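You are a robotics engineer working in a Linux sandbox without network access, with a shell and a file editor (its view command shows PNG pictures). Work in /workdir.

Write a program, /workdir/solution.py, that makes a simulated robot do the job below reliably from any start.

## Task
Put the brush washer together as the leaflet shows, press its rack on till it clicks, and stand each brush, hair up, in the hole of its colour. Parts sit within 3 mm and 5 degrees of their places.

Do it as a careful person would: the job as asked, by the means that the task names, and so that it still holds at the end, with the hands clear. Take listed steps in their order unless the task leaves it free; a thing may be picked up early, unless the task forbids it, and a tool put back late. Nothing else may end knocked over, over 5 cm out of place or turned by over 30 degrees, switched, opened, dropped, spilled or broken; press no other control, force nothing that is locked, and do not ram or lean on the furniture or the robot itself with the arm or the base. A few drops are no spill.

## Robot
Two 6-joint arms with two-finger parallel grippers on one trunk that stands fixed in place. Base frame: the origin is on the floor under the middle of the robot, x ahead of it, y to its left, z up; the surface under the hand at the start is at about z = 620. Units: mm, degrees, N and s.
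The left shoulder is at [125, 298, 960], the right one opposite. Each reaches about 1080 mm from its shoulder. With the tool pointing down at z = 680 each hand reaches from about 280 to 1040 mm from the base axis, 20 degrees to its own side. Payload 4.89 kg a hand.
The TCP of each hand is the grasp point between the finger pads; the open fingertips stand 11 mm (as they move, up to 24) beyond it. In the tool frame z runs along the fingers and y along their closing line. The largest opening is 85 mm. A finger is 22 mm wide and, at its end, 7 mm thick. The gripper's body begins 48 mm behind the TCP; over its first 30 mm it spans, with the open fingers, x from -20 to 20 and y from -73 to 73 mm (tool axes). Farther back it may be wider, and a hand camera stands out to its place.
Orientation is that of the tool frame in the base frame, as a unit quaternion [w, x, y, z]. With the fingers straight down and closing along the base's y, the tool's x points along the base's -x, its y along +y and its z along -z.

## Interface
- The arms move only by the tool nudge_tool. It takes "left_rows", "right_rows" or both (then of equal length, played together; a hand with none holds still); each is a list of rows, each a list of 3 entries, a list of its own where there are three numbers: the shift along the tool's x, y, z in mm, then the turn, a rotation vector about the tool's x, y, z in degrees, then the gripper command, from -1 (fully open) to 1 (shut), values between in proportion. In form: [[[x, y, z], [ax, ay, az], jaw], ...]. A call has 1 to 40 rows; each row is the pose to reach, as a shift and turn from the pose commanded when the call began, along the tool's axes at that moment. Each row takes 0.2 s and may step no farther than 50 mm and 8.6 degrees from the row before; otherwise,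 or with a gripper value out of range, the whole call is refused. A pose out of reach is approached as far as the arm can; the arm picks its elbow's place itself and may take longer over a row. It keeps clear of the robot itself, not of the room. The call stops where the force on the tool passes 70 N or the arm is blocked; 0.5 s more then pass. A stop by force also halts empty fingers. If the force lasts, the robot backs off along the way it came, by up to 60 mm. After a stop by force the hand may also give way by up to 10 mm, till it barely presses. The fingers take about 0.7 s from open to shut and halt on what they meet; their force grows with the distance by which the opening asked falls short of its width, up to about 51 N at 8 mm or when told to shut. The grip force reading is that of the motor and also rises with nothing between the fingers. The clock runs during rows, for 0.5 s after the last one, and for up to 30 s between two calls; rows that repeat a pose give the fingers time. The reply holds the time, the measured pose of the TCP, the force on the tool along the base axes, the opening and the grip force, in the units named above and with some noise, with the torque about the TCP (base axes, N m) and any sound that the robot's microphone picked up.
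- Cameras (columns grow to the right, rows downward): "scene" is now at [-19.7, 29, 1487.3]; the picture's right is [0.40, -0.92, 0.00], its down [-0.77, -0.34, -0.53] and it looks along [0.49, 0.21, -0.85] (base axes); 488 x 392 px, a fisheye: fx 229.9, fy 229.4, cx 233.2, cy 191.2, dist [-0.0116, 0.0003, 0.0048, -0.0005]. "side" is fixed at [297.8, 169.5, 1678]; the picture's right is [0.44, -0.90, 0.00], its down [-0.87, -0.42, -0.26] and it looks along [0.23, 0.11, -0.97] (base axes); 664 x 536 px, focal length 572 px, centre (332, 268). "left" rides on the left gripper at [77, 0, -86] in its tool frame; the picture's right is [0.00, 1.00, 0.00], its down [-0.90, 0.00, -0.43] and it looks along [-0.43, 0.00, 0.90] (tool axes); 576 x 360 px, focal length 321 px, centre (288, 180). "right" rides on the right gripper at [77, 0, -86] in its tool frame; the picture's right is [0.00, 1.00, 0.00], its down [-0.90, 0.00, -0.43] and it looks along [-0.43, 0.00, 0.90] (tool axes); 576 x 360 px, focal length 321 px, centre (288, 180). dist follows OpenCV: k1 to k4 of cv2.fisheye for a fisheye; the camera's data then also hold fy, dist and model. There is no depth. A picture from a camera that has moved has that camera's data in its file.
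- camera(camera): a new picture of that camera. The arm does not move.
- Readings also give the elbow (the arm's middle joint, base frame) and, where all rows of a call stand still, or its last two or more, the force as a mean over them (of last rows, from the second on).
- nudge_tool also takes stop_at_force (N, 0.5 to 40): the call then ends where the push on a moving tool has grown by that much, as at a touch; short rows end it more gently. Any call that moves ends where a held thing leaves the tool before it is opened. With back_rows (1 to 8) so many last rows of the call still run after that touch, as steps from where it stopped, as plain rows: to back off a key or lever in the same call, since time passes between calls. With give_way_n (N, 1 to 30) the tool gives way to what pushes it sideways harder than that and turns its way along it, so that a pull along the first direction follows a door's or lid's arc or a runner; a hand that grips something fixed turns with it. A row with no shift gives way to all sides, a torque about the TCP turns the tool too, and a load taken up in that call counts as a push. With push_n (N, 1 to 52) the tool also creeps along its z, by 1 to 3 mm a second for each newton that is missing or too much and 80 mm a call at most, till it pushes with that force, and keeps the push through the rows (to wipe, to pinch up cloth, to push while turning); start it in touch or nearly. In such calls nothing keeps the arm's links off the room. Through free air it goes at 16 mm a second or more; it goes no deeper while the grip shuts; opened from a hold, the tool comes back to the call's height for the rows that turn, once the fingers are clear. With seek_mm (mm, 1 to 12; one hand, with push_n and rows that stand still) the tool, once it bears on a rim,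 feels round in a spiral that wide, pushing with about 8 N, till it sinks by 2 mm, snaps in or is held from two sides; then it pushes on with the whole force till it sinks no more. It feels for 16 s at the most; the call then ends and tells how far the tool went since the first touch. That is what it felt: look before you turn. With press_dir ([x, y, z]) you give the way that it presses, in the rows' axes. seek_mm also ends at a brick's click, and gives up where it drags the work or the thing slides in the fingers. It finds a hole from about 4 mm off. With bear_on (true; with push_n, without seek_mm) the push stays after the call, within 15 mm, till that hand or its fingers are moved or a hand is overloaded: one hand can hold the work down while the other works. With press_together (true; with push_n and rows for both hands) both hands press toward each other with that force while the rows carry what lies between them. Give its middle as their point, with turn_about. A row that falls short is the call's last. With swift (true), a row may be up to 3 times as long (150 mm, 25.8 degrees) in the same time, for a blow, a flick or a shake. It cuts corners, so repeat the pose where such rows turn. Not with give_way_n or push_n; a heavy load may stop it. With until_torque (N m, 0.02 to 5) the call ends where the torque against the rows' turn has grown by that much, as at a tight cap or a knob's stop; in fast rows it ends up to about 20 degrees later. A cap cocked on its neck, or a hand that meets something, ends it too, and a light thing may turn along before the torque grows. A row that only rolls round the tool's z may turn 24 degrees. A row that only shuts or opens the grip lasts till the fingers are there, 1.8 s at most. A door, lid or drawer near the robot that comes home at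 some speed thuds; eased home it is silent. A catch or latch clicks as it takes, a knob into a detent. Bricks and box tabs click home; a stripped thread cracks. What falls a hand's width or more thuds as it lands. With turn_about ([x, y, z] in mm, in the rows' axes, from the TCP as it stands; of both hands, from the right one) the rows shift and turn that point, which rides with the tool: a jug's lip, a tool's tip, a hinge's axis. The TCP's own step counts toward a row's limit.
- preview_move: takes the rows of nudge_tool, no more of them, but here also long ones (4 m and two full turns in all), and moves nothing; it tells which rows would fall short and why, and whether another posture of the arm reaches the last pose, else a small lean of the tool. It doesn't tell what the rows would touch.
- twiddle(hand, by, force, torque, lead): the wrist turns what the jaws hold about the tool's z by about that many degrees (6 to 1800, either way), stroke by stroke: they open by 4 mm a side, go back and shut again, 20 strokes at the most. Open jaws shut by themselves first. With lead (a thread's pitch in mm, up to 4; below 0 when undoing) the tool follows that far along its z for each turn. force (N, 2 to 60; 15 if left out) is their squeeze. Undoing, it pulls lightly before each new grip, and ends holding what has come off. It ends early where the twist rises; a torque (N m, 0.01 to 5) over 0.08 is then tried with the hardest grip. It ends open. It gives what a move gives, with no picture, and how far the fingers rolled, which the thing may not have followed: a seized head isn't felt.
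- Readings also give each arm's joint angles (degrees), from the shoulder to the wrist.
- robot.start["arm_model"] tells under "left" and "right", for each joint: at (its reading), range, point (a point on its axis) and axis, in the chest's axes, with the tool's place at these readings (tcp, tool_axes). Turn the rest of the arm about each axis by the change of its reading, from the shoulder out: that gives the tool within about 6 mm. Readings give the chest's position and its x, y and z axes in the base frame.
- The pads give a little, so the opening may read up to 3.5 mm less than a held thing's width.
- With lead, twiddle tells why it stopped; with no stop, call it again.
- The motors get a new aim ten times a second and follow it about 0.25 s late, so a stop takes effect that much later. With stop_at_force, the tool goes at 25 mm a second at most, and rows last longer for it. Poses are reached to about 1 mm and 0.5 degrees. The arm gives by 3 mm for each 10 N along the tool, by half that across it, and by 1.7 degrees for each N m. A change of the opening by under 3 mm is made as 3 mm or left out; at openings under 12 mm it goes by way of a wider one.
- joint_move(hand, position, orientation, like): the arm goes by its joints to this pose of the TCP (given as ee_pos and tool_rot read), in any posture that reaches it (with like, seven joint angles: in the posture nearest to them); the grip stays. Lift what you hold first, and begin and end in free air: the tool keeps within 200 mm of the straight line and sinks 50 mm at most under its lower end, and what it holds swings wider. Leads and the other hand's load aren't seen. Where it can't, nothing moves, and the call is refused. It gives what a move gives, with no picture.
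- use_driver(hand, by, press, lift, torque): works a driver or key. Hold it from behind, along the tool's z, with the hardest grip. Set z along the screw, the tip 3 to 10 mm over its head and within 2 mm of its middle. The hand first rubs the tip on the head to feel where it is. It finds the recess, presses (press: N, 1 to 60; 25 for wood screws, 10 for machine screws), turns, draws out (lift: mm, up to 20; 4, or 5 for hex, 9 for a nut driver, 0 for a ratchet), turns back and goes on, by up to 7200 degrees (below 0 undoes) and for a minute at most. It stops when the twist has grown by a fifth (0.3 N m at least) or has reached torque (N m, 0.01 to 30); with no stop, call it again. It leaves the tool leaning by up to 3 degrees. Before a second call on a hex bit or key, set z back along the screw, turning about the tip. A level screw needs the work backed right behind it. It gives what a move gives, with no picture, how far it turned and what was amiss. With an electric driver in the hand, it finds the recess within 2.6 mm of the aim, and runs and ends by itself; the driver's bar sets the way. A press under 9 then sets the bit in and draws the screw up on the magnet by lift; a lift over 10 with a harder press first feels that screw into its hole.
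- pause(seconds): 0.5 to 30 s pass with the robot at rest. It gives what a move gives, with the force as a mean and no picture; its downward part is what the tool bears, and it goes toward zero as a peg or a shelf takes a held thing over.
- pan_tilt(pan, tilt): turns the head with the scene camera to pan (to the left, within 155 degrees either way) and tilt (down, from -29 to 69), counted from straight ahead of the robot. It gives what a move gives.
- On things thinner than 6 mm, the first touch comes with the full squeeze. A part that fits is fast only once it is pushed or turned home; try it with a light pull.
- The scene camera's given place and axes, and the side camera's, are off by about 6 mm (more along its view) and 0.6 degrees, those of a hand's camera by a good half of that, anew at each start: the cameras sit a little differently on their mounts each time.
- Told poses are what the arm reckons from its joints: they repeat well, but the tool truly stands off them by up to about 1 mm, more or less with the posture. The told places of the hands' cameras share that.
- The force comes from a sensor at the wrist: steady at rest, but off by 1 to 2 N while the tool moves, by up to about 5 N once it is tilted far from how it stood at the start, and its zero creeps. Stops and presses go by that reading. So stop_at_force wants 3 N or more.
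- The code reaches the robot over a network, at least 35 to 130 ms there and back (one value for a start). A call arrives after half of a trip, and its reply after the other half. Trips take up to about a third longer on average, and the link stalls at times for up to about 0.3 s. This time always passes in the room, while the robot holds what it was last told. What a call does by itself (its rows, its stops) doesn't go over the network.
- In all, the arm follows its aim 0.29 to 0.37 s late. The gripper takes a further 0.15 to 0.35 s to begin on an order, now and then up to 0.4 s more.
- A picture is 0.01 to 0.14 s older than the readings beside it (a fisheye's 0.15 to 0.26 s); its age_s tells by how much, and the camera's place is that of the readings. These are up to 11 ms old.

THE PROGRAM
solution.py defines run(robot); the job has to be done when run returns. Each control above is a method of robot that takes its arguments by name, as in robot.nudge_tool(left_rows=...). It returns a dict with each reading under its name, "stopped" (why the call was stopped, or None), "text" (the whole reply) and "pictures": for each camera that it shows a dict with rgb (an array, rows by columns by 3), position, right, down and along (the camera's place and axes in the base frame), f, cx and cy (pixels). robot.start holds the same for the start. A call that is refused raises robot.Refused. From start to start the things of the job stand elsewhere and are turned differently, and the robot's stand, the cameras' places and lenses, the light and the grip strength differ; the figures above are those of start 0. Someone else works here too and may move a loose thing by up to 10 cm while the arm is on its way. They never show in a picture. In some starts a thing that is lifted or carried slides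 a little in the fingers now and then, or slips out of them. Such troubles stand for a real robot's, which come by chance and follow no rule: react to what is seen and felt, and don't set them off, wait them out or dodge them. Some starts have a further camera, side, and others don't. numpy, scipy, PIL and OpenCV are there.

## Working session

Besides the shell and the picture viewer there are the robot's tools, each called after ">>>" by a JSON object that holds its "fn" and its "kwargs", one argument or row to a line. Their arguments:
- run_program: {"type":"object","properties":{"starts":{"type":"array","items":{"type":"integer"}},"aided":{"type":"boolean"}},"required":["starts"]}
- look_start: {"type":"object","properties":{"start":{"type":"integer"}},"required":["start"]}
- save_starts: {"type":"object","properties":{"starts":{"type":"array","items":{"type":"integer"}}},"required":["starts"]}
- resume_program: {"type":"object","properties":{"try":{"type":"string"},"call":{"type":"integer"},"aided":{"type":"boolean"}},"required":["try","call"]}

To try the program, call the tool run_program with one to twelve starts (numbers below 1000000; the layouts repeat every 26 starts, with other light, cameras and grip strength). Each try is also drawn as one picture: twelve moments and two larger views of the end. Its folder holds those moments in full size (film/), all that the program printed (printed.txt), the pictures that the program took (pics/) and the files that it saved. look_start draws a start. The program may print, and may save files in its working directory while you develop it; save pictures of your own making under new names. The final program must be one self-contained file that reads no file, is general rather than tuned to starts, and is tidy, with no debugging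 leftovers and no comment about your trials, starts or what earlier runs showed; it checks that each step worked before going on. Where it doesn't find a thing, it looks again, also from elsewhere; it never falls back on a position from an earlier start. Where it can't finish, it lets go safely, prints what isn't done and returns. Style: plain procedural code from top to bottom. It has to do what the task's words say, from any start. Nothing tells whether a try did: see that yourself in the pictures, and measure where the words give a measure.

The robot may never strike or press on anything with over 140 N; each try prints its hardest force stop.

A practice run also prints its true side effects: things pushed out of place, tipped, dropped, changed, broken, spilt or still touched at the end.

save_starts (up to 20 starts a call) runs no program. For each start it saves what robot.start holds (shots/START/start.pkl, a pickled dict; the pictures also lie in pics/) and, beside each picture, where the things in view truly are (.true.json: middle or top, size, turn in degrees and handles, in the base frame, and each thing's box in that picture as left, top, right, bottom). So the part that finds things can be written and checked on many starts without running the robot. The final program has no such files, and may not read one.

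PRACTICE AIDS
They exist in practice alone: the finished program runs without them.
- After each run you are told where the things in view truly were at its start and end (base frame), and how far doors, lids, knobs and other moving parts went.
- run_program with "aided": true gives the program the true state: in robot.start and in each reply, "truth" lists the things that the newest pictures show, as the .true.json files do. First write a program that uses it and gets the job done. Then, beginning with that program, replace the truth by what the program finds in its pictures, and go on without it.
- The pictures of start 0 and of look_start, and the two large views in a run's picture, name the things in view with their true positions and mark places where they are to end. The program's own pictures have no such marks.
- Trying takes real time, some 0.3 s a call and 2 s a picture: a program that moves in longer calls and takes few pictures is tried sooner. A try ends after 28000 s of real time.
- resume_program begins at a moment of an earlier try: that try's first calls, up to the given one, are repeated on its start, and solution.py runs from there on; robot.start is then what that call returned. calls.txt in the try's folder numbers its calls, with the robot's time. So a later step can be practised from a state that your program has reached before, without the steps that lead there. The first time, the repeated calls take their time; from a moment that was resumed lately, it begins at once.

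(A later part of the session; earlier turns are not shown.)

```bash
cd /workdir; wc -l dev/*.py; cat dev/build.sh
```

```text
    26 dev/c1.py
     9 dev/g1.py
    19 dev/g2.py
    26 dev/g3.py
    18 dev/g4.py
   129 dev/geo.py
   109 dev/geo_base.py
     4 dev/m180.py
    12 dev/mont.py
    30 dev/off.py
    19 dev/ortho.py
    45 dev/p0_dev.py
   231 dev/p1_base.py
   340 dev/p2_arm.py
   390 dev/p3_see.py
   213 dev/p4_look.py
   476 dev/p5_job.py
    12 dev/summ.py
     8 dev/t_board.py
    16 dev/t_kin.py
    46 dev/t_plan.py
    19 dev/t_search.py
    18 dev/t_search2.py
     9 dev/t_table.py
    19 dev/x_pass.py
    39 dev/xlib.py
  2282 total
#!/bin/bash
# usage: build.sh dev|final [job file] [out]
cd /workdir/dev
job=${2:-p5_job.py}; out=${3:-/workdir/solution.py}
if [ "$1" = final ]; then
  cat p1_base.py p2_arm.py p3_see.py p4_look.py $job | sed -E 's/^from p[0-9]_[a-z]+ import \*$/\n/' | grep -v '#DEV' > $out
else
  cat p1_base.py p0_dev.py p2_arm.py p3_see.py p4_look.py $job | sed -E 's/^from p[0-9]_[a-z]+ import \*$/\n/' > $out
fi
python3 -m py_compile $out && wc -l $out
```

```bash
cd /workdir; cat dev/p1_base.py; cat dev/p0_dev.py
```

```text
"""Assembles the brush washer and stands the brushes in its rack.

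Poses are 4 x 4 matrices in mm. The frames of the board and of the basin have their origin on the board under the
basin's middle, x toward the rack's socket, y to the left and z up. A part's frame has its origin in the middle of its
underside, x along its length, y through its thickness and z up as it is to stand.
"""
import heapq
import itertools
import re
from functools import lru_cache
from types import SimpleNamespace

import cv2
import numpy as np
from scipy.spatial.transform import Rotation

HANDS = ('left', 'right')
state = SimpleNamespace()


class Trouble(Exception):
    """A step did not work."""


# ---------------------------------------------------------------- poses

def pose(d):
    """A pose from six numbers: a shift and a rotation vector in degrees."""
    T = np.eye(4)
    T[:3, :3] = cv2.Rodrigues(np.radians(np.asarray(d[3:], float)))[0]
    T[:3, 3] = d[:3]
    return T


def twist(T):
    """The six numbers of a pose."""
    return np.r_[T[:3, 3], np.degrees(Rotation.from_matrix(T[:3, :3]).as_rotvec())]


def shift(x=0, y=0, z=0):
    T = np.eye(4)
    T[:3, 3] = x, y, z
    return T


def turn(x=0, y=0, z=0):
    return pose((0, 0, 0, x, y, z))


def inv(T):
    U = np.eye(4)
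    U[:3, :3] = T[:3, :3].T
    U[:3, 3] = -T[:3, :3].T @ T[:3, 3]
    return U


def apply(T, points):
    return np.asarray(points, float) @ T[:3, :3].T + T[:3, 3]


def apart(A, B):
    """The distance and the angle between two poses."""
    d = twist(inv(A) @ B)
    return np.linalg.norm(d[:3]), np.linalg.norm(d[3:])


def unit(v):
    return v / np.maximum(np.linalg.norm(v, axis=-1, keepdims=True), 1e-9)


def level(T):
    """The upright pose with the same place and heading."""
    return shift(*T[:3, 3]) @ turn(z=np.degrees(np.arctan2(T[1, 0], T[0, 0])))


def other(hand):
    return HANDS[1 - HANDS.index(hand)]


# ---------------------------------------------------------------- shapes

def box(x0, x1, y0, y1, z0, z1):
    return np.sort(np.array([[x0, y0, z0], [x1, y1, z1]], float), axis=0)


def lattice(boxes, count=2):
    """Points spread evenly through each box: its corners, unless more are asked for."""
    shares = np.array(list(itertools.product(np.linspace(0, 1, count), repeat=3)))
    return boxes[:, :1] + shares * (boxes[:, 1:] - boxes[:, :1])


def basin_boxes():
    back, front, rim, floor, wall = 45.3, -104.5, 70, 5.2, 3.55
    middle = (back + front) / 2
    boxes = [box(front, back, -105, 105, 0, floor), box(back, 105.6, -80, 80, 0, 6.8),
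             box(back, 65.9, -80, 80, 6.8, 13.8), box(101.5, 105.6, -80, 80, 6.8, 13.8)]
    for s in (-1, 1):
        boxes += [box(front + wall, back - wall, s * 105, s * (105 - wall), floor, rim),
                  box(65.9, 101.5, s * 76, s * 80, 6.8, 13.8),
                  box(middle + s * 2.6, middle + s * 6.4, wall - 105, wall - 100, floor, rim)]
    for x, s in ((front, 1), (back, -1)):
        inner = x + s * wall
        boxes += [box(x, inner, -105, 40.2, floor, rim), box(x, inner, 49.8, 105, floor, rim),
                  box(x, inner, 40.2, 49.8, floor, 59)]
        boxes += [box(inner, inner + s * 5, t * 2.6, t * 6.4, floor, rim) for t in (-1, 1)]
    return boxes


def long_divider_boxes():
    boxes = [box(-70.3, 70.3, -1.9, 1.9, 0, 64.8)]
    for s in (-1, 1):
        boxes += [box(s * 20.2, s * 49.8, -1.9, 1.9, 64.8, 81), box(s * 2.6, s * 6.3, -1.9, -6.9, 0, 64.8)]
    return boxes


def comb_boxes():
    boxes = [box(-82.9, 82.9, -3.85, 3.85, 0, 16), box(-30, 30, -3.85, 3.85, 16, 30)]
    for s in (-1, 1):
        boxes += [box(s * 37.7, s * 49.9, -3.85, 3.85, 16, 30), box(s * 54.1, s * 82.9, -3.85, 3.85, 16, 30)]
        boxes += [box(s * 76.2, s * 82.9, t * 3.85, t * 7.8, 0, 7.4) for t in (-1, 1)]
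    return boxes


def board_boxes():
    """The board, the table under it, the rails of the brushes and the blocks that hold parts upright."""
    boxes = [box(-165, 165, -440, 440, -9, 0), box(-210, 510, -500, 500, -629, -9)]
    boxes += [box(x - 3, x + 3, -342, -196, 0, 21) for x in (-79, 3)]
    for x, span in ((80, 50), (-5, 30), (-108, 55)):
        boxes += [box(x - 12, x + 12, y - 8, y + 8, 0, 15) for y in (240 - span, 240 + span)]
    return boxes


RINGS = {'red': -52.0, 'yellow': 0.0, 'green': 52.0}
BRUSHES = {colour + ' brush': x for colour, x in RINGS.items()}
RACK_TOP, HOLE_FLOOR = 62, 8
HANDLE = np.array([[0, 2.8], [20, 3.7], [50, 4.6], [80, 5.15], [110, 5.45], [143, 5.15]])   # place along it, radius
SHAPES = {name: np.array(boxes) for name, boxes in {
    'basin': basin_boxes(),
    'long divider': long_divider_boxes(),
    'short divider': [box(-48.6, 48.6, -1.9, 1.9, 0, 64.8), box(-14.8, 14.8, -1.9, 1.9, 64.8, 81)],
    'scrub plate': [box(-69.7, 69.7, -45.8, 45.8, 0, 3.9), box(-13.9, 13.9, 23.6, 29.2, 3.9, 82)],
    'comb': comb_boxes(),
    'rack': [box(-75, 75, -16.85, 16.85, 0, RACK_TOP)],
    **{name: [box(-4, 4, -4, 4, 0, 40), box(-5.4, 5.4, -5.4, 5.4, 40, 143), box(-4, 4, -4, 4, 143, 195)]
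       for name in BRUSHES},
}.items()}
COLOURS = {'basin': 'grey', 'long divider': 'blue', 'short divider': 'blue', 'scrub plate': 'teal', 'comb': 'grey',
           'rack': 'grey', **{name: name.split()[0] for name in BRUSHES}}
SEATS = {'long divider': shift(-29.6, 0, 5), 'short divider': shift(-29.6, -51.6, 5) @ turn(z=90),
         'scrub plate': shift(-29.6, 53.9, 5), 'comb': shift(-29.6, 45, 59), 'rack': shift(83.7, 0, 6.8) @ turn(z=-90)}
UPRIGHT, ON_END = [np.eye(4)], [turn(y=90), turn(y=-90)]
RESTS = {name: [turn(x=roll) for roll in rolls] + ON_END[:name in ('comb', 'rack')] for name, rolls in {
    'basin': (0,), 'long divider': (0, 90, -90), 'short divider': (0, 90), 'scrub plate': (0, -102, 132),
    'comb': (0, 100), 'rack': (0, 90), **dict.fromkeys(BRUSHES, (90,))}.items()}   # the ways that a part can rest
STEPS = list(SEATS) + list(BRUSHES)
REVERSIBLE = ('short divider', 'comb')

BOARD = np.array(board_boxes())
TABLE_TOP, BOARD_THICKNESS, RAIL_HEIGHT = 620, 9, 15
ROOM = np.array([box(520, 700, -1500, 1100, -629, 2000), box(-1500, 700, 890, 1100, -629, 2000),
                 box(-1500, -400, -1500, -780, -629, 230)])   # two walls and a workbench
LAMP, LAMP_PLACE = np.array([box(-175, 175, -7, 97, -122, 122)]), shift(-476, 376, 870) @ turn(z=-8) @ turn(x=4)
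TRUNK = np.array([box(-120, 170, -555, 555, -230, -160), box(-125, -35, -45, 45, -160, 450),
                  box(-140, 40, -90, 90, 450, 640)])
LEAFLET_WIDTH, LEAFLET_DEPTH, LEAFLET_HEIGHT = 420, 193, 265


def middle(name):
    return (SHAPES[name].min((0, 1)) + SHAPES[name].max((0, 1))) / 2


def centre(name, T):
    return apply(T, middle(name))


def circle(place, radius, count=10):
    """A level circle as short straight pieces."""
    a = np.linspace(0, 2 * np.pi, count + 1)
    rim = place + radius / np.cos(np.pi / count) ** 0.8 * np.c_[np.cos(a), np.sin(a), 0 * a]
    return np.stack([rim[:-1], rim[1:]], 1)


@lru_cache(None)
def creases(name):
    """The edges of a part, as short pieces given by their two ends."""
    boxes, found, axes = SHAPES[name], {}, np.eye(3)
    quadrants = 0.02 * np.array(list(itertools.product((-1, 1), repeat=2)))
    longest = 16 if name == 'basin' else 10
    for b, a in itertools.product(boxes, range(3)):
        u, v = (a + 1) % 3, (a + 2) % 3
        cuts = np.unique(np.clip(boxes[:, :, a], b[0, a], b[1, a]))
        for cu, cv in itertools.product(b[:, u], b[:, v]):
            foot = cu * axes[u] + cv * axes[v]
            stretches = foot + np.outer((cuts[1:] + cuts[:-1]) / 2, axes[a])
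            probes = (stretches[:, None] + quadrants @ axes[[u, v]])[:, :, None]
            filled = ((probes > boxes[:, 0]) & (probes < boxes[:, 1])).all(-1).any(-1).sum(-1)
            for is_edge, run in itertools.groupby(range(len(stretches)), lambda i: filled[i] % 2):
                run = list(run)
                low, high = cuts[run[0]], cuts[run[-1] + 1]
                ends = foot + np.outer(np.linspace(low, high, int(np.ceil((high - low) / longest)) + 1), axes[a])
                if is_edge:
                    found.update({tuple(np.round(p + q, 2)): (p, q) for p, q in zip(ends, ends[1:])})
    pieces = np.array(list(found.values()))
    if name == 'rack':
        pieces = np.concatenate([pieces] + [circle([x, 0, RACK_TOP + 0.05], 12.25) for x in RINGS.values()])
    return pieces


def edges(name, eye):
    """The edges that a part shows to a point in its frame. A brush shows the outline of its handle."""
    if name not in BRUSHES:
        return creases(name)
    z = np.linspace(0, HANDLE[-1, 0], 15)
    across = unit(np.cross(eye, [0, 0, 1])) * np.interp(z, *HANDLE.T)[:, None]
    ring = np.r_[np.outer(z, [0, 0, 1]) + across, (np.outer(z, [0, 0, 1]) - across)[::-1]]
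    return np.stack([ring, np.roll(ring, 1, axis=0)], 1)


@lru_cache(None)
def lumps(name):
    """The convex pieces of a part that have its colour, as points."""
    if name not in BRUSHES:
        return lattice(SHAPES[name])
    rims = [circle([0, 0, z], radius)[:, 0] for z, radius in HANDLE]
    return np.array([np.r_[a, b] for a, b in zip(rims, rims[1:])])


def resting(name, attitude):
    """The pose of a part that is turned like this and rests with its middle over the origin."""
    T = attitude @ shift(*-middle(name))
    return shift(z=-apply(T, lattice(SHAPES[name]))[..., 2].min()) @ T
import time as _time
DEV = {'n': 0, 't0': _time.time(), 'pics': True, 'dir': '.'}
def log(*a):
    import numpy as np
    def f(x):
        if isinstance(x, np.ndarray): return np.array2string(np.round(x, 2), max_line_width=200, suppress_small=True)
        if isinstance(x, float): return '%.2f' % x
        return str(x)
    with open(DEV['dir'] + '/log.txt', 'a') as o:
        o.write('%6.1f c%d ' % (state.reading.get('clock', 0), DEV.get('calls', 0)) + ' '.join(map(f, a)) + '\n')
def remarks():
    keys = ('clock', 'left_', 'right_', 'chest', 'head', 'left joints allow', 'right joints allow')
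    return ' | '.join(l for l in state.reading['text'].split('\n') if l.strip() and not l.startswith(keys))
def overlay(name, T, view, s=1.5):
    im = cv2.resize((255 * (np.clip(view.rgb[:, :, ::-1], 0, 255) / 255.) ** .7).astype(np.uint8), None, fx=s, fy=s, interpolation=cv2.INTER_CUBIC)
    C = eye(view)
    pieces = apply(T, edges(name, apply(inv(T), C[:3, 3])))
    ok = in_sight(pieces.mean(1), C[:3, 3], screens(name), view.arms) & (apply(inv(C), pieces)[..., 2].min(1) > 20)
    if name not in BRUSHES: ok &= in_sight(pieces.mean(1), C[:3, 3], [(T, SHAPES[name])], slack=0)
    for p, q in project(view, pieces[ok]):
        p, q = p * .75 + q * .25, p * .25 + q * .75
        cv2.line(im, tuple((((p + .5) * s - .5) * 16).astype(int).tolist()), tuple((((q + .5) * s - .5) * 16).astype(int).tolist()), (255, 0, 255), 1, cv2.LINE_AA, 4)
    return cv2.rotate(im, cv2.ROTATE_180)
def show(name, T, views, share, weight, x):
    DEV['n'] += 1
    log('  fit', DEV['n'], name, len(views), 'share', float(share), 'w', round(weight), 'x', x[:6], 'at', twist(T), *(['mount', x[6:12]] if abs(x[6]) > .01 else []))
    if DEV['pics']:
        cv2.imwrite(DEV['dir'] + '/f%03d.jpg' % DEV['n'], np.concatenate([overlay(name, T, v) for v in views[-2:]], 1), [1, 85])
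class counted:
    def __init__(self, robot): self.r = robot
    def __getattr__(self, k):
        v = getattr(self.r, k)
        if k in ('start', 'Refused'): return v
        def call(**kw):
            DEV['calls'] = DEV.get('calls', 0) + 1
            out = v(**kw)
            if k == 'camera' and DEV['pics']:
                import pickle
                pic = out['pictures'][kw['camera']]
                keep = {a: b for a, b in vars(state).items() if a != 'robot'}
                keep['reading'] = {a: b for a, b in state.reading.items() if a != 'pictures'}
                pickle.dump((kw['camera'], pic, keep), open('c%03d.pkl' % DEV['calls'], 'wb'))
                log('snap', kw['camera'], 'cpu', _time.process_time())
            return out
        return call
```

```bash
cd /workdir; cat dev/p2_arm.py
```

```text
from p1_base import *
# ---------------------------------------------------------------- the arms as a model

UPPER_ARM, FOREARM, SIDEWAYS, WRIST, HAND_LENGTH = 425, 392, 134, 100, 242
JOINT_RANGE = np.array([[-165, -90, 12, -60, 25, -170], [165, 107, 158, 266, 155, 170]])
PARKING = np.array([[-25, -15, 120, 105, 90, -25], [-25, 48, 60, 108, 90, -25], [-88, 10, 110, 120, 90, -88],
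                    [0, -32, 140, 108, 90, 0], [-160, -58, 18, -40, 90, -160]], float)
MIRRORS = {'right': np.eye(4), 'left': np.diag([1.0, -1, 1, 1])}
DOWN = turn(y=180)
OPEN = 85
SAG = 20   # room that is left under a load, in case it slides in the fingers


def rod(a, b, radius):
    """A row of overlapping balls, each as x, y, z, radius."""
    count = int(np.ceil(np.linalg.norm(np.subtract(a, b)) / radius)) + 1
    return np.c_[np.linspace(a, b, count), np.full(count, radius)]


def carry(T, balls):
    return np.c_[apply(T, balls[:, :3]), balls[:, 3]]


LINKS = [np.r_[rod((0, 0, -130), (0, 0, 20), 72), rod((0, 40, 0), (0, 158, 0), 66)],
         np.r_[rod((0, 138, 70), (0, 138, 400), 58), rod((0, 30, 425), (0, 150, 425), 66)],
         np.r_[rod((0, 7, 40), (0, 7, 330), 46), rod((0, -10, 392), (0, 30, 392), 50),
               [(x, -22, z, 32) for x in (-21, 21) for z in (-21, 21)]],
         rod((-15, 134, 0), (60, 134, 0), 50),
         rod((0, 0, 20), (0, 0, -70), 48)]


def fingertip(opening):
    """How far the fingertips stand beyond the TCP."""
    return np.sqrt(57.5 ** 2 - (opening / 2 - 5.5) ** 2) - 33


@lru_cache(None)
def hand_balls(opening):
    """The gripper and its camera, in the tool's frame."""
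    h, tip = opening / 2, fingertip(opening)
    knuckle = (h + 25.7, tip - 51)
    finger = [rod((x, h + 3.75, tip - 3.75), (x, h + 3.75, tip - 34), 3.75)[::2] for x in (-7.3, 0, 7.3)]
    finger += [[[x, h + y, tip - 0.5, 0.5] for x in (-10, 10) for y in (0.5, 6.5)],
               rod((0, h + 7, tip - 15), (0, h + 12, tip - 40), 7)]
    finger += [rod((x, h + 7.7, tip - 44), (x, 13, -77), 8) for x in (-12, 12)]
    finger += [rod((0, h + 12, tip - 46), (0, *knuckle), 11),
               rod((0, *knuckle), (0, 55 + opening / 12, -63 - opening / 3.5), 13)]
    finger = np.concatenate(finger)
    body = [rod((0, -25, -69), (0, 25, -69), 22), rod((0, 0, -112), (0, 0, -140), 44),
            [[82, 0, -97, 36], [50, 0, -125, 22]]]
    return np.concatenate([finger, finger * [1, -1, 1, 1], *body])


@lru_cache(None)
def part_balls(name):
    """Balls over the surface of a part."""
    points = [np.array(list(itertools.product(*[np.linspace(lo, hi, int((hi - lo) / 12) + 2) for lo, hi in b.T])))
              for b in SHAPES[name]]
    points = np.concatenate(points)
    points = points[np.unique(np.round(points / 10), axis=0, return_index=True)[1]]
    return np.c_[points, np.full(len(points), 2.0)]


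def chain(hand, q):
    """The frames of the arm's links, and the tool's pose. The left arm is the mirror image of the right one."""
    frames = [state.shoulders[hand] @ MIRRORS[hand] @ turn(z=q[0])]
    for step in (turn(y=q[1]), shift(z=UPPER_ARM) @ turn(y=q[2]), shift(z=FOREARM) @ turn(y=-q[3]),
                 shift(WRIST, SIDEWAYS, 0) @ turn(x=90 - q[4])):
        frames.append(frames[-1] @ step)
    return frames, frames[-1] @ shift(z=-HAND_LENGTH) @ turn(z=-q[5]) @ DOWN @ MIRRORS[hand]


def reaches_backward(q):
    """Whether an arm has its wrist behind its shoulder."""
    return UPPER_ARM * np.sin(np.radians(q[1])) + FOREARM * np.sin(np.radians(q[1] + q[2])) < 0


def solve(hand, T):
    """The joint angles for a tool pose in the arm's present posture, or None."""
    T = MIRRORS[hand] @ inv(state.shoulders[hand]) @ T @ MIRRORS[hand]
    along = T[:3, 2]
    wrist = T[:3, 3] - HAND_LENGTH * along
    radius = np.hypot(wrist[0], wrist[1])
    if radius < SIDEWAYS + 25:
        return None
    aside = np.arcsin(SIDEWAYS / radius)
    swing = np.arctan2(wrist[1], wrist[0]) - (np.pi - aside if state.backward[hand] else aside)
    out, side = np.array([np.cos(swing), np.sin(swing), 0]), np.array([-np.sin(swing), np.cos(swing), 0])
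    pitch = np.arctan2(-along @ out, -along[2])
    link = np.cos(pitch) * out - [0, 0, np.sin(pitch)]
    reach = wrist - WRIST * link
    r, z = reach @ out, reach[2]
    bend = (r * r + z * z - UPPER_ARM ** 2 - FOREARM ** 2) / (2 * UPPER_ARM * FOREARM)
    if abs(bend) >= 1:
        return None
    elbow = np.arccos(bend)
    lift = np.arctan2(r, z) - np.arctan2(FOREARM * np.sin(elbow), UPPER_ARM + FOREARM * bend)
    q = np.degrees([swing, lift, elbow, lift + elbow - pitch, np.arccos(np.clip(along @ side, -1, 1)),
                    np.arctan2(link @ T[:3, 1], -link @ T[:3, 0])])
    low, high = state.ranges[hand]
    q = (q - low) % 360 + low
    return q if (q <= high).all() else None


def arm_balls(hand, q, opening, load=None):
    """Balls over each link, over the hand, and over its load (a part's name and its pose in the tool's frame)."""
    frames, T = chain(hand, q)
    groups = [carry(F, link) for F, link in zip(frames, LINKS)] + [carry(T, hand_balls(round(opening)))]
    return groups + [carry(shift(z=-sag) @ T @ load[1], part_balls(load[0])) for sag in (0, SAG) if load]


def arm_now(hand, loaded=True):
    return np.concatenate(arm_balls(hand, joints(hand), width(hand), state.held[hand] if loaded else None))


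# ---------------------------------------------------------------- keeping clear

def leaflet_solids():
    """The leaflet stands like a tent. Until it has been seen, a wider one stands in for it."""
    known = state.leaflet is not None
    T = state.leaflet if known else state.board @ shift(275, 0, -BOARD_THICKNESS)
    half = LEAFLET_WIDTH / 2 + (8 if known else 130)
    lean = np.degrees(np.arctan2(LEAFLET_DEPTH / 2, LEAFLET_HEIGHT))
    slope = np.hypot(LEAFLET_DEPTH / 2, LEAFLET_HEIGHT)
    return [(T @ shift(x=-LEAFLET_DEPTH / 2) @ turn(y=lean), np.array([box(-5, 40, -half, half, 0, slope + 5)])),
            (T, np.array([box(-20, LEAFLET_DEPTH / 2, -half, half, 0, LEAFLET_HEIGHT - 40)]))]


def surroundings(without=(), more=None):
    """All that the arm has to keep clear of, as boxes. Parts that are being looked for may stand anywhere."""
    places = {name: T for name, T in {**state.places, **(more or {})}.items() if name not in without}
    solids = [(state.board, BOARD), (state.board, ROOM), (state.board @ LAMP_PLACE, LAMP), (state.chest, TRUNK)]
    solids += leaflet_solids() + [(T, SHAPES[name]) for name, T in places.items()]
    if state.searching:
        solids.append((state.board, np.array([box(-210, 250, -500, 500, 0, 90)])))
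    frames = np.array([inv(T @ shift(*b.mean(0))) for T, boxes in solids for b in boxes])
    halves = np.concatenate([(boxes[:, 1] - boxes[:, 0]) / 2 for _, boxes in solids])
    return frames[:, :3].reshape(-1, 4).T, halves


def gap_to_things(balls, world):
    frames, halves = world
    outside = np.abs((balls[:, :3] @ frames[:3] + frames[3]).reshape(len(balls), -1, 3)) - halves
    beyond = np.maximum(outside, 0)
    distance = np.sqrt(np.einsum('ijk,ijk->ij', beyond, beyond).min(1))
    inside = distance == 0
    distance[inside] = outside[inside].max(2).min(1)
    return (distance - balls[:, 3]).min()


def gap_between(a, b):
    squares = (a[:, :3] ** 2).sum(1)[:, None] + (b[:, :3] ** 2).sum(1) - 2 * a[:, :3] @ b[:, :3].T
    return (np.sqrt(np.maximum(squares, 0)) - a[:, 3:] - b[:, 3]).min()


def clearance(hand, q, opening, load, world, neighbour):
    """The least gap from the arm to the things, to itself and to the balls of the other arm."""
    if q is None:
        return -np.inf
    base, upper, fore, *outer = arm_balls(hand, q, opening, load)
    tip = np.concatenate(outer)
    moving = np.concatenate([upper[2:], fore, tip])
    return min(gap_to_things(moving, world), gap_between(moving, neighbour),
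               gap_between(tip, np.r_[base, upper[:-2]]) + 5, gap_between(np.concatenate(outer[2:]), fore) + 10)


def joint_line(hand, a, b, step):
    """Joint angles along the straight line from a to b, close enough for the tool to move by about a step."""
    probes = [chain(hand, q)[1] for q in np.linspace(a, b, 7)]
    longest = max(max(d / step, angle / (step / 6)) for d, angle in map(apart, probes, probes[1:]))
    return np.linspace(a, b, int(np.ceil(max(6 * longest, np.abs(b - a).max() / 8))) + 2)[1:]


def ways(hand, a, b):
    """Lists of corners that a way from a to b may take: straight, over the top, swung inward, by chance."""
    yield [a, b]
    A, B = chain(hand, a)[1], chain(hand, b)[1]
    for rise, back in ((50, 0), (110, 0), (0, 70), (180, 0), (100, 70), (260, 0)):
        above = [solve(hand, shift(z=max(min(A[2, 3], B[2, 3]) + rise - T[2, 3], rise / 3)) @ T @ shift(z=-back))
                 for T in (A, B)]
        if any(q is not None for q in above):
            yield [a, *(q for q in above if q is not None), b]
    for swing in (15, 25, 40):
        yield [a, np.r_[swing, a[1:]], np.r_[swing, b[1:]], b]
    for spread in np.linspace(5, 60, 600):
        count = state.random.integers(1, 3)
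        via = a + np.sort(state.random.uniform(0, 1, (count, 1)), axis=0) * (b - a)
        via += state.random.normal(0, spread, (count, 6)) * [0.5, 0.5, 0.6, 1, 0.5, 1]
        yield [a, *np.clip(via, *state.ranges[hand]), b]


def find_way(hand, goal):
    """A clear way to these joint angles, as its corners, or None. It may be tight only near its ends."""
    start = joints(hand)
    scene = (width(hand), state.held[hand], surroundings(), arm_now(other(hand)))
    ends = [(chain(hand, q)[1], clearance(hand, q, *scene) - 2) for q in (start, goal)]

    def is_clear(q):
        T = chain(hand, q)[1]
        need = min([22] + [gap + 0.1 * np.linalg.norm(T[:3, 3] - end[:3, 3]) for end, gap in ends])
        same = q if np.abs(q - start).max() < 10 else solve(hand, T)
        return same is not None and np.abs(same - q).max() < 1 and clearance(hand, q, *scene) >= need

    for way in ways(hand, start, goal):
        if all(map(is_clear, way[1:-1])):
            line = np.concatenate([joint_line(hand, a, b, 20) for a, b in zip(way, way[1:])])
            if all(map(is_clear, state.random.permutation(line))):
                return way
    return None


def choose_home(hand):
    """Finds where an arm can wait. One that cannot get its elbow forward past the lamp keeps it back."""
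    if joints(hand)[1] < -10 and not find_way(hand, PARKING[1]):
        state.ranges[hand][1, 1] = 0
    world, far = surroundings(), np.array([[0, 0, -1e4, 0]])
    for q in PARKING:
        away = apart(chain(hand, q)[1], state.board)[0]
        if away > 450 and clearance(hand, q, OPEN, None, world, far) > 30 and find_way(hand, q):
            state.homes[hand], state.parked[hand] = q, np.concatenate(arm_balls(hand, q, OPEN))
            return


# ---------------------------------------------------------------- moving

def tool(hand):
    w, x, y, z = state.reading[hand + '_tool_rot']
    T = shift(*state.reading[hand + '_ee_pos'])
    T[:3, :3] = Rotation.from_quat([x, y, z, w]).as_matrix()
    return T


def joints(hand):
    return np.delete(np.array(state.reading[hand + '_joint angles'], float), 2)


def width(hand):
    return float(np.clip(state.reading[hand + '_width'], 0, OPEN))


def force(hand):
    return np.array(state.reading[hand + '_wrist_force'], float)


def note(reading):
    """Takes in a new reading, and notices a click or the loss of a part."""
    state.reading = reading
    state.clicked |= bool(re.search('heard:.*(click|snap)', reading['text']))
    for hand, load in state.held.items():
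        if load and (width(hand) < 0.4 * state.spans[hand] or 'left the tool' in (reading['stopped'] or '')):
            state.held[hand], state.aim[hand] = None, tool(hand)
            state.last_seen[load[0]] = centre(load[0], tool(hand) @ load[1])
            raise Trouble(f'the {load[0]} slipped out of the fingers')


def rest(seconds=0.5):
    note(state.robot.pause(seconds=seconds))


def nudge(hand, poses, **options):
    """One call that takes the tool through these poses. Gives why it stopped early, or None."""
    jaw = 1 - 2 * state.opening[hand] / OPEN
    steps = [twist(inv(state.aim[hand]) @ T).tolist() for T in poses]
    reading = state.robot.nudge_tool(**{hand + '_rows': [[d[:3], d[3:], jaw] for d in steps]}, **options)
    state.reading = reading; log('nudge', hand, len(poses), options, 'off', *np.round(apart(poses[-1], tool(hand)), 1), force(hand), width(hand), joints(hand).round(), remarks()) #DEV
    note(reading)
    distance, angle = apart(poses[-1], tool(hand))
    unloaded = np.linalg.norm(force(hand)) < 5
    lost = reading['stopped'] or 'push_n' in options or unloaded and (distance > 1.8 or angle > 0.8)
    state.aim[hand] = tool(hand) if lost else poses[-1] @ pose(0.3 * twist(inv(poses[-1]) @ tool(hand)))
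    return reading['stopped']


def follow(hand, poses, **options):
    """Takes the tool through any number of poses. Gives why it stopped early, or None."""
    while poses:
        count = len(list(itertools.takewhile(lambda T: apart(state.aim[hand], T)[1] < 110, poses[:40])))
        stopped = nudge(hand, poses[:count], **options)
        if stopped:
            return stopped
        poses = poses[count:]
    return None


def line(A, B, step):
    d = twist(inv(A) @ B)
    count = int(np.ceil(max(np.linalg.norm(d[:3]) / step, np.linalg.norm(d[3:]) / 5, 1)))
    return [A @ pose(d * k / count) for k in range(1, count + 1)]


def move(hand, T, step=12, **options):
    """Moves the tool in a straight line. Gives why it stopped early, or None."""
    return follow(hand, line(state.aim[hand], T, step), **options)


def set_fingers(hand, opening):
    if opening != state.opening[hand]:
        state.opening[hand] = opening
        nudge(hand, [state.aim[hand]] * 3)


def travel(hand, T):
    """Takes the tool to a pose by a clear way. False if there is none, or if the arm fell short."""
    goal = solve(hand, T)
    way = None if goal is None else find_way(hand, goal)
    if way is None:
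        log('no way', hand, goal) #DEV
        return False
    poses = line(state.aim[hand], chain(hand, way[0])[1], 30)
    for a, b in zip(way, way[1:]):
        for q in joint_line(hand, a, b, 26 if state.held[hand] else 36):
            U = chain(hand, q)[1]
            poses += line(poses[-1], U, 14 if U[2, 3] < state.board[2, 3] + 130 else 45)
        poses.append(poses[-1])
    stopped = follow(hand, poses)
    if stopped:
        raise Trouble(f'the {hand} arm was stopped on its way: {stopped}')
    distance, angle = apart(tool(hand), T)
    return distance < 6 and angle < 3


def rise(hand):
    """Draws a hand that is low up and away: a loaded one straight up, an empty one back along its fingers first."""
    height = state.board[2, 3] + 150 - tool(hand)[2, 3]
    if height > 0:
        back = state.aim[hand] @ shift(z=0 if state.held[hand] else -25)
        poses = line(state.aim[hand], back, 5) + line(back, shift(z=height) @ back, 5)
        scene = (width(hand), None, surroundings(), arm_now(other(hand)))
        least = min(clearance(hand, joints(hand), *scene), 5) - 2
        poses = list(itertools.takewhile(lambda T: clearance(hand, solve(hand, T), *scene) > least, poses))
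        follow(hand, poses, stop_at_force=25)


def is_home(hand):
    return np.abs(joints(hand) - state.homes[hand]).max() < 5


def go_home(hand):
    if not is_home(hand) and not travel(hand, chain(hand, state.homes[hand])[1]):
        raise Trouble(f'the {hand} arm found no way back')
```

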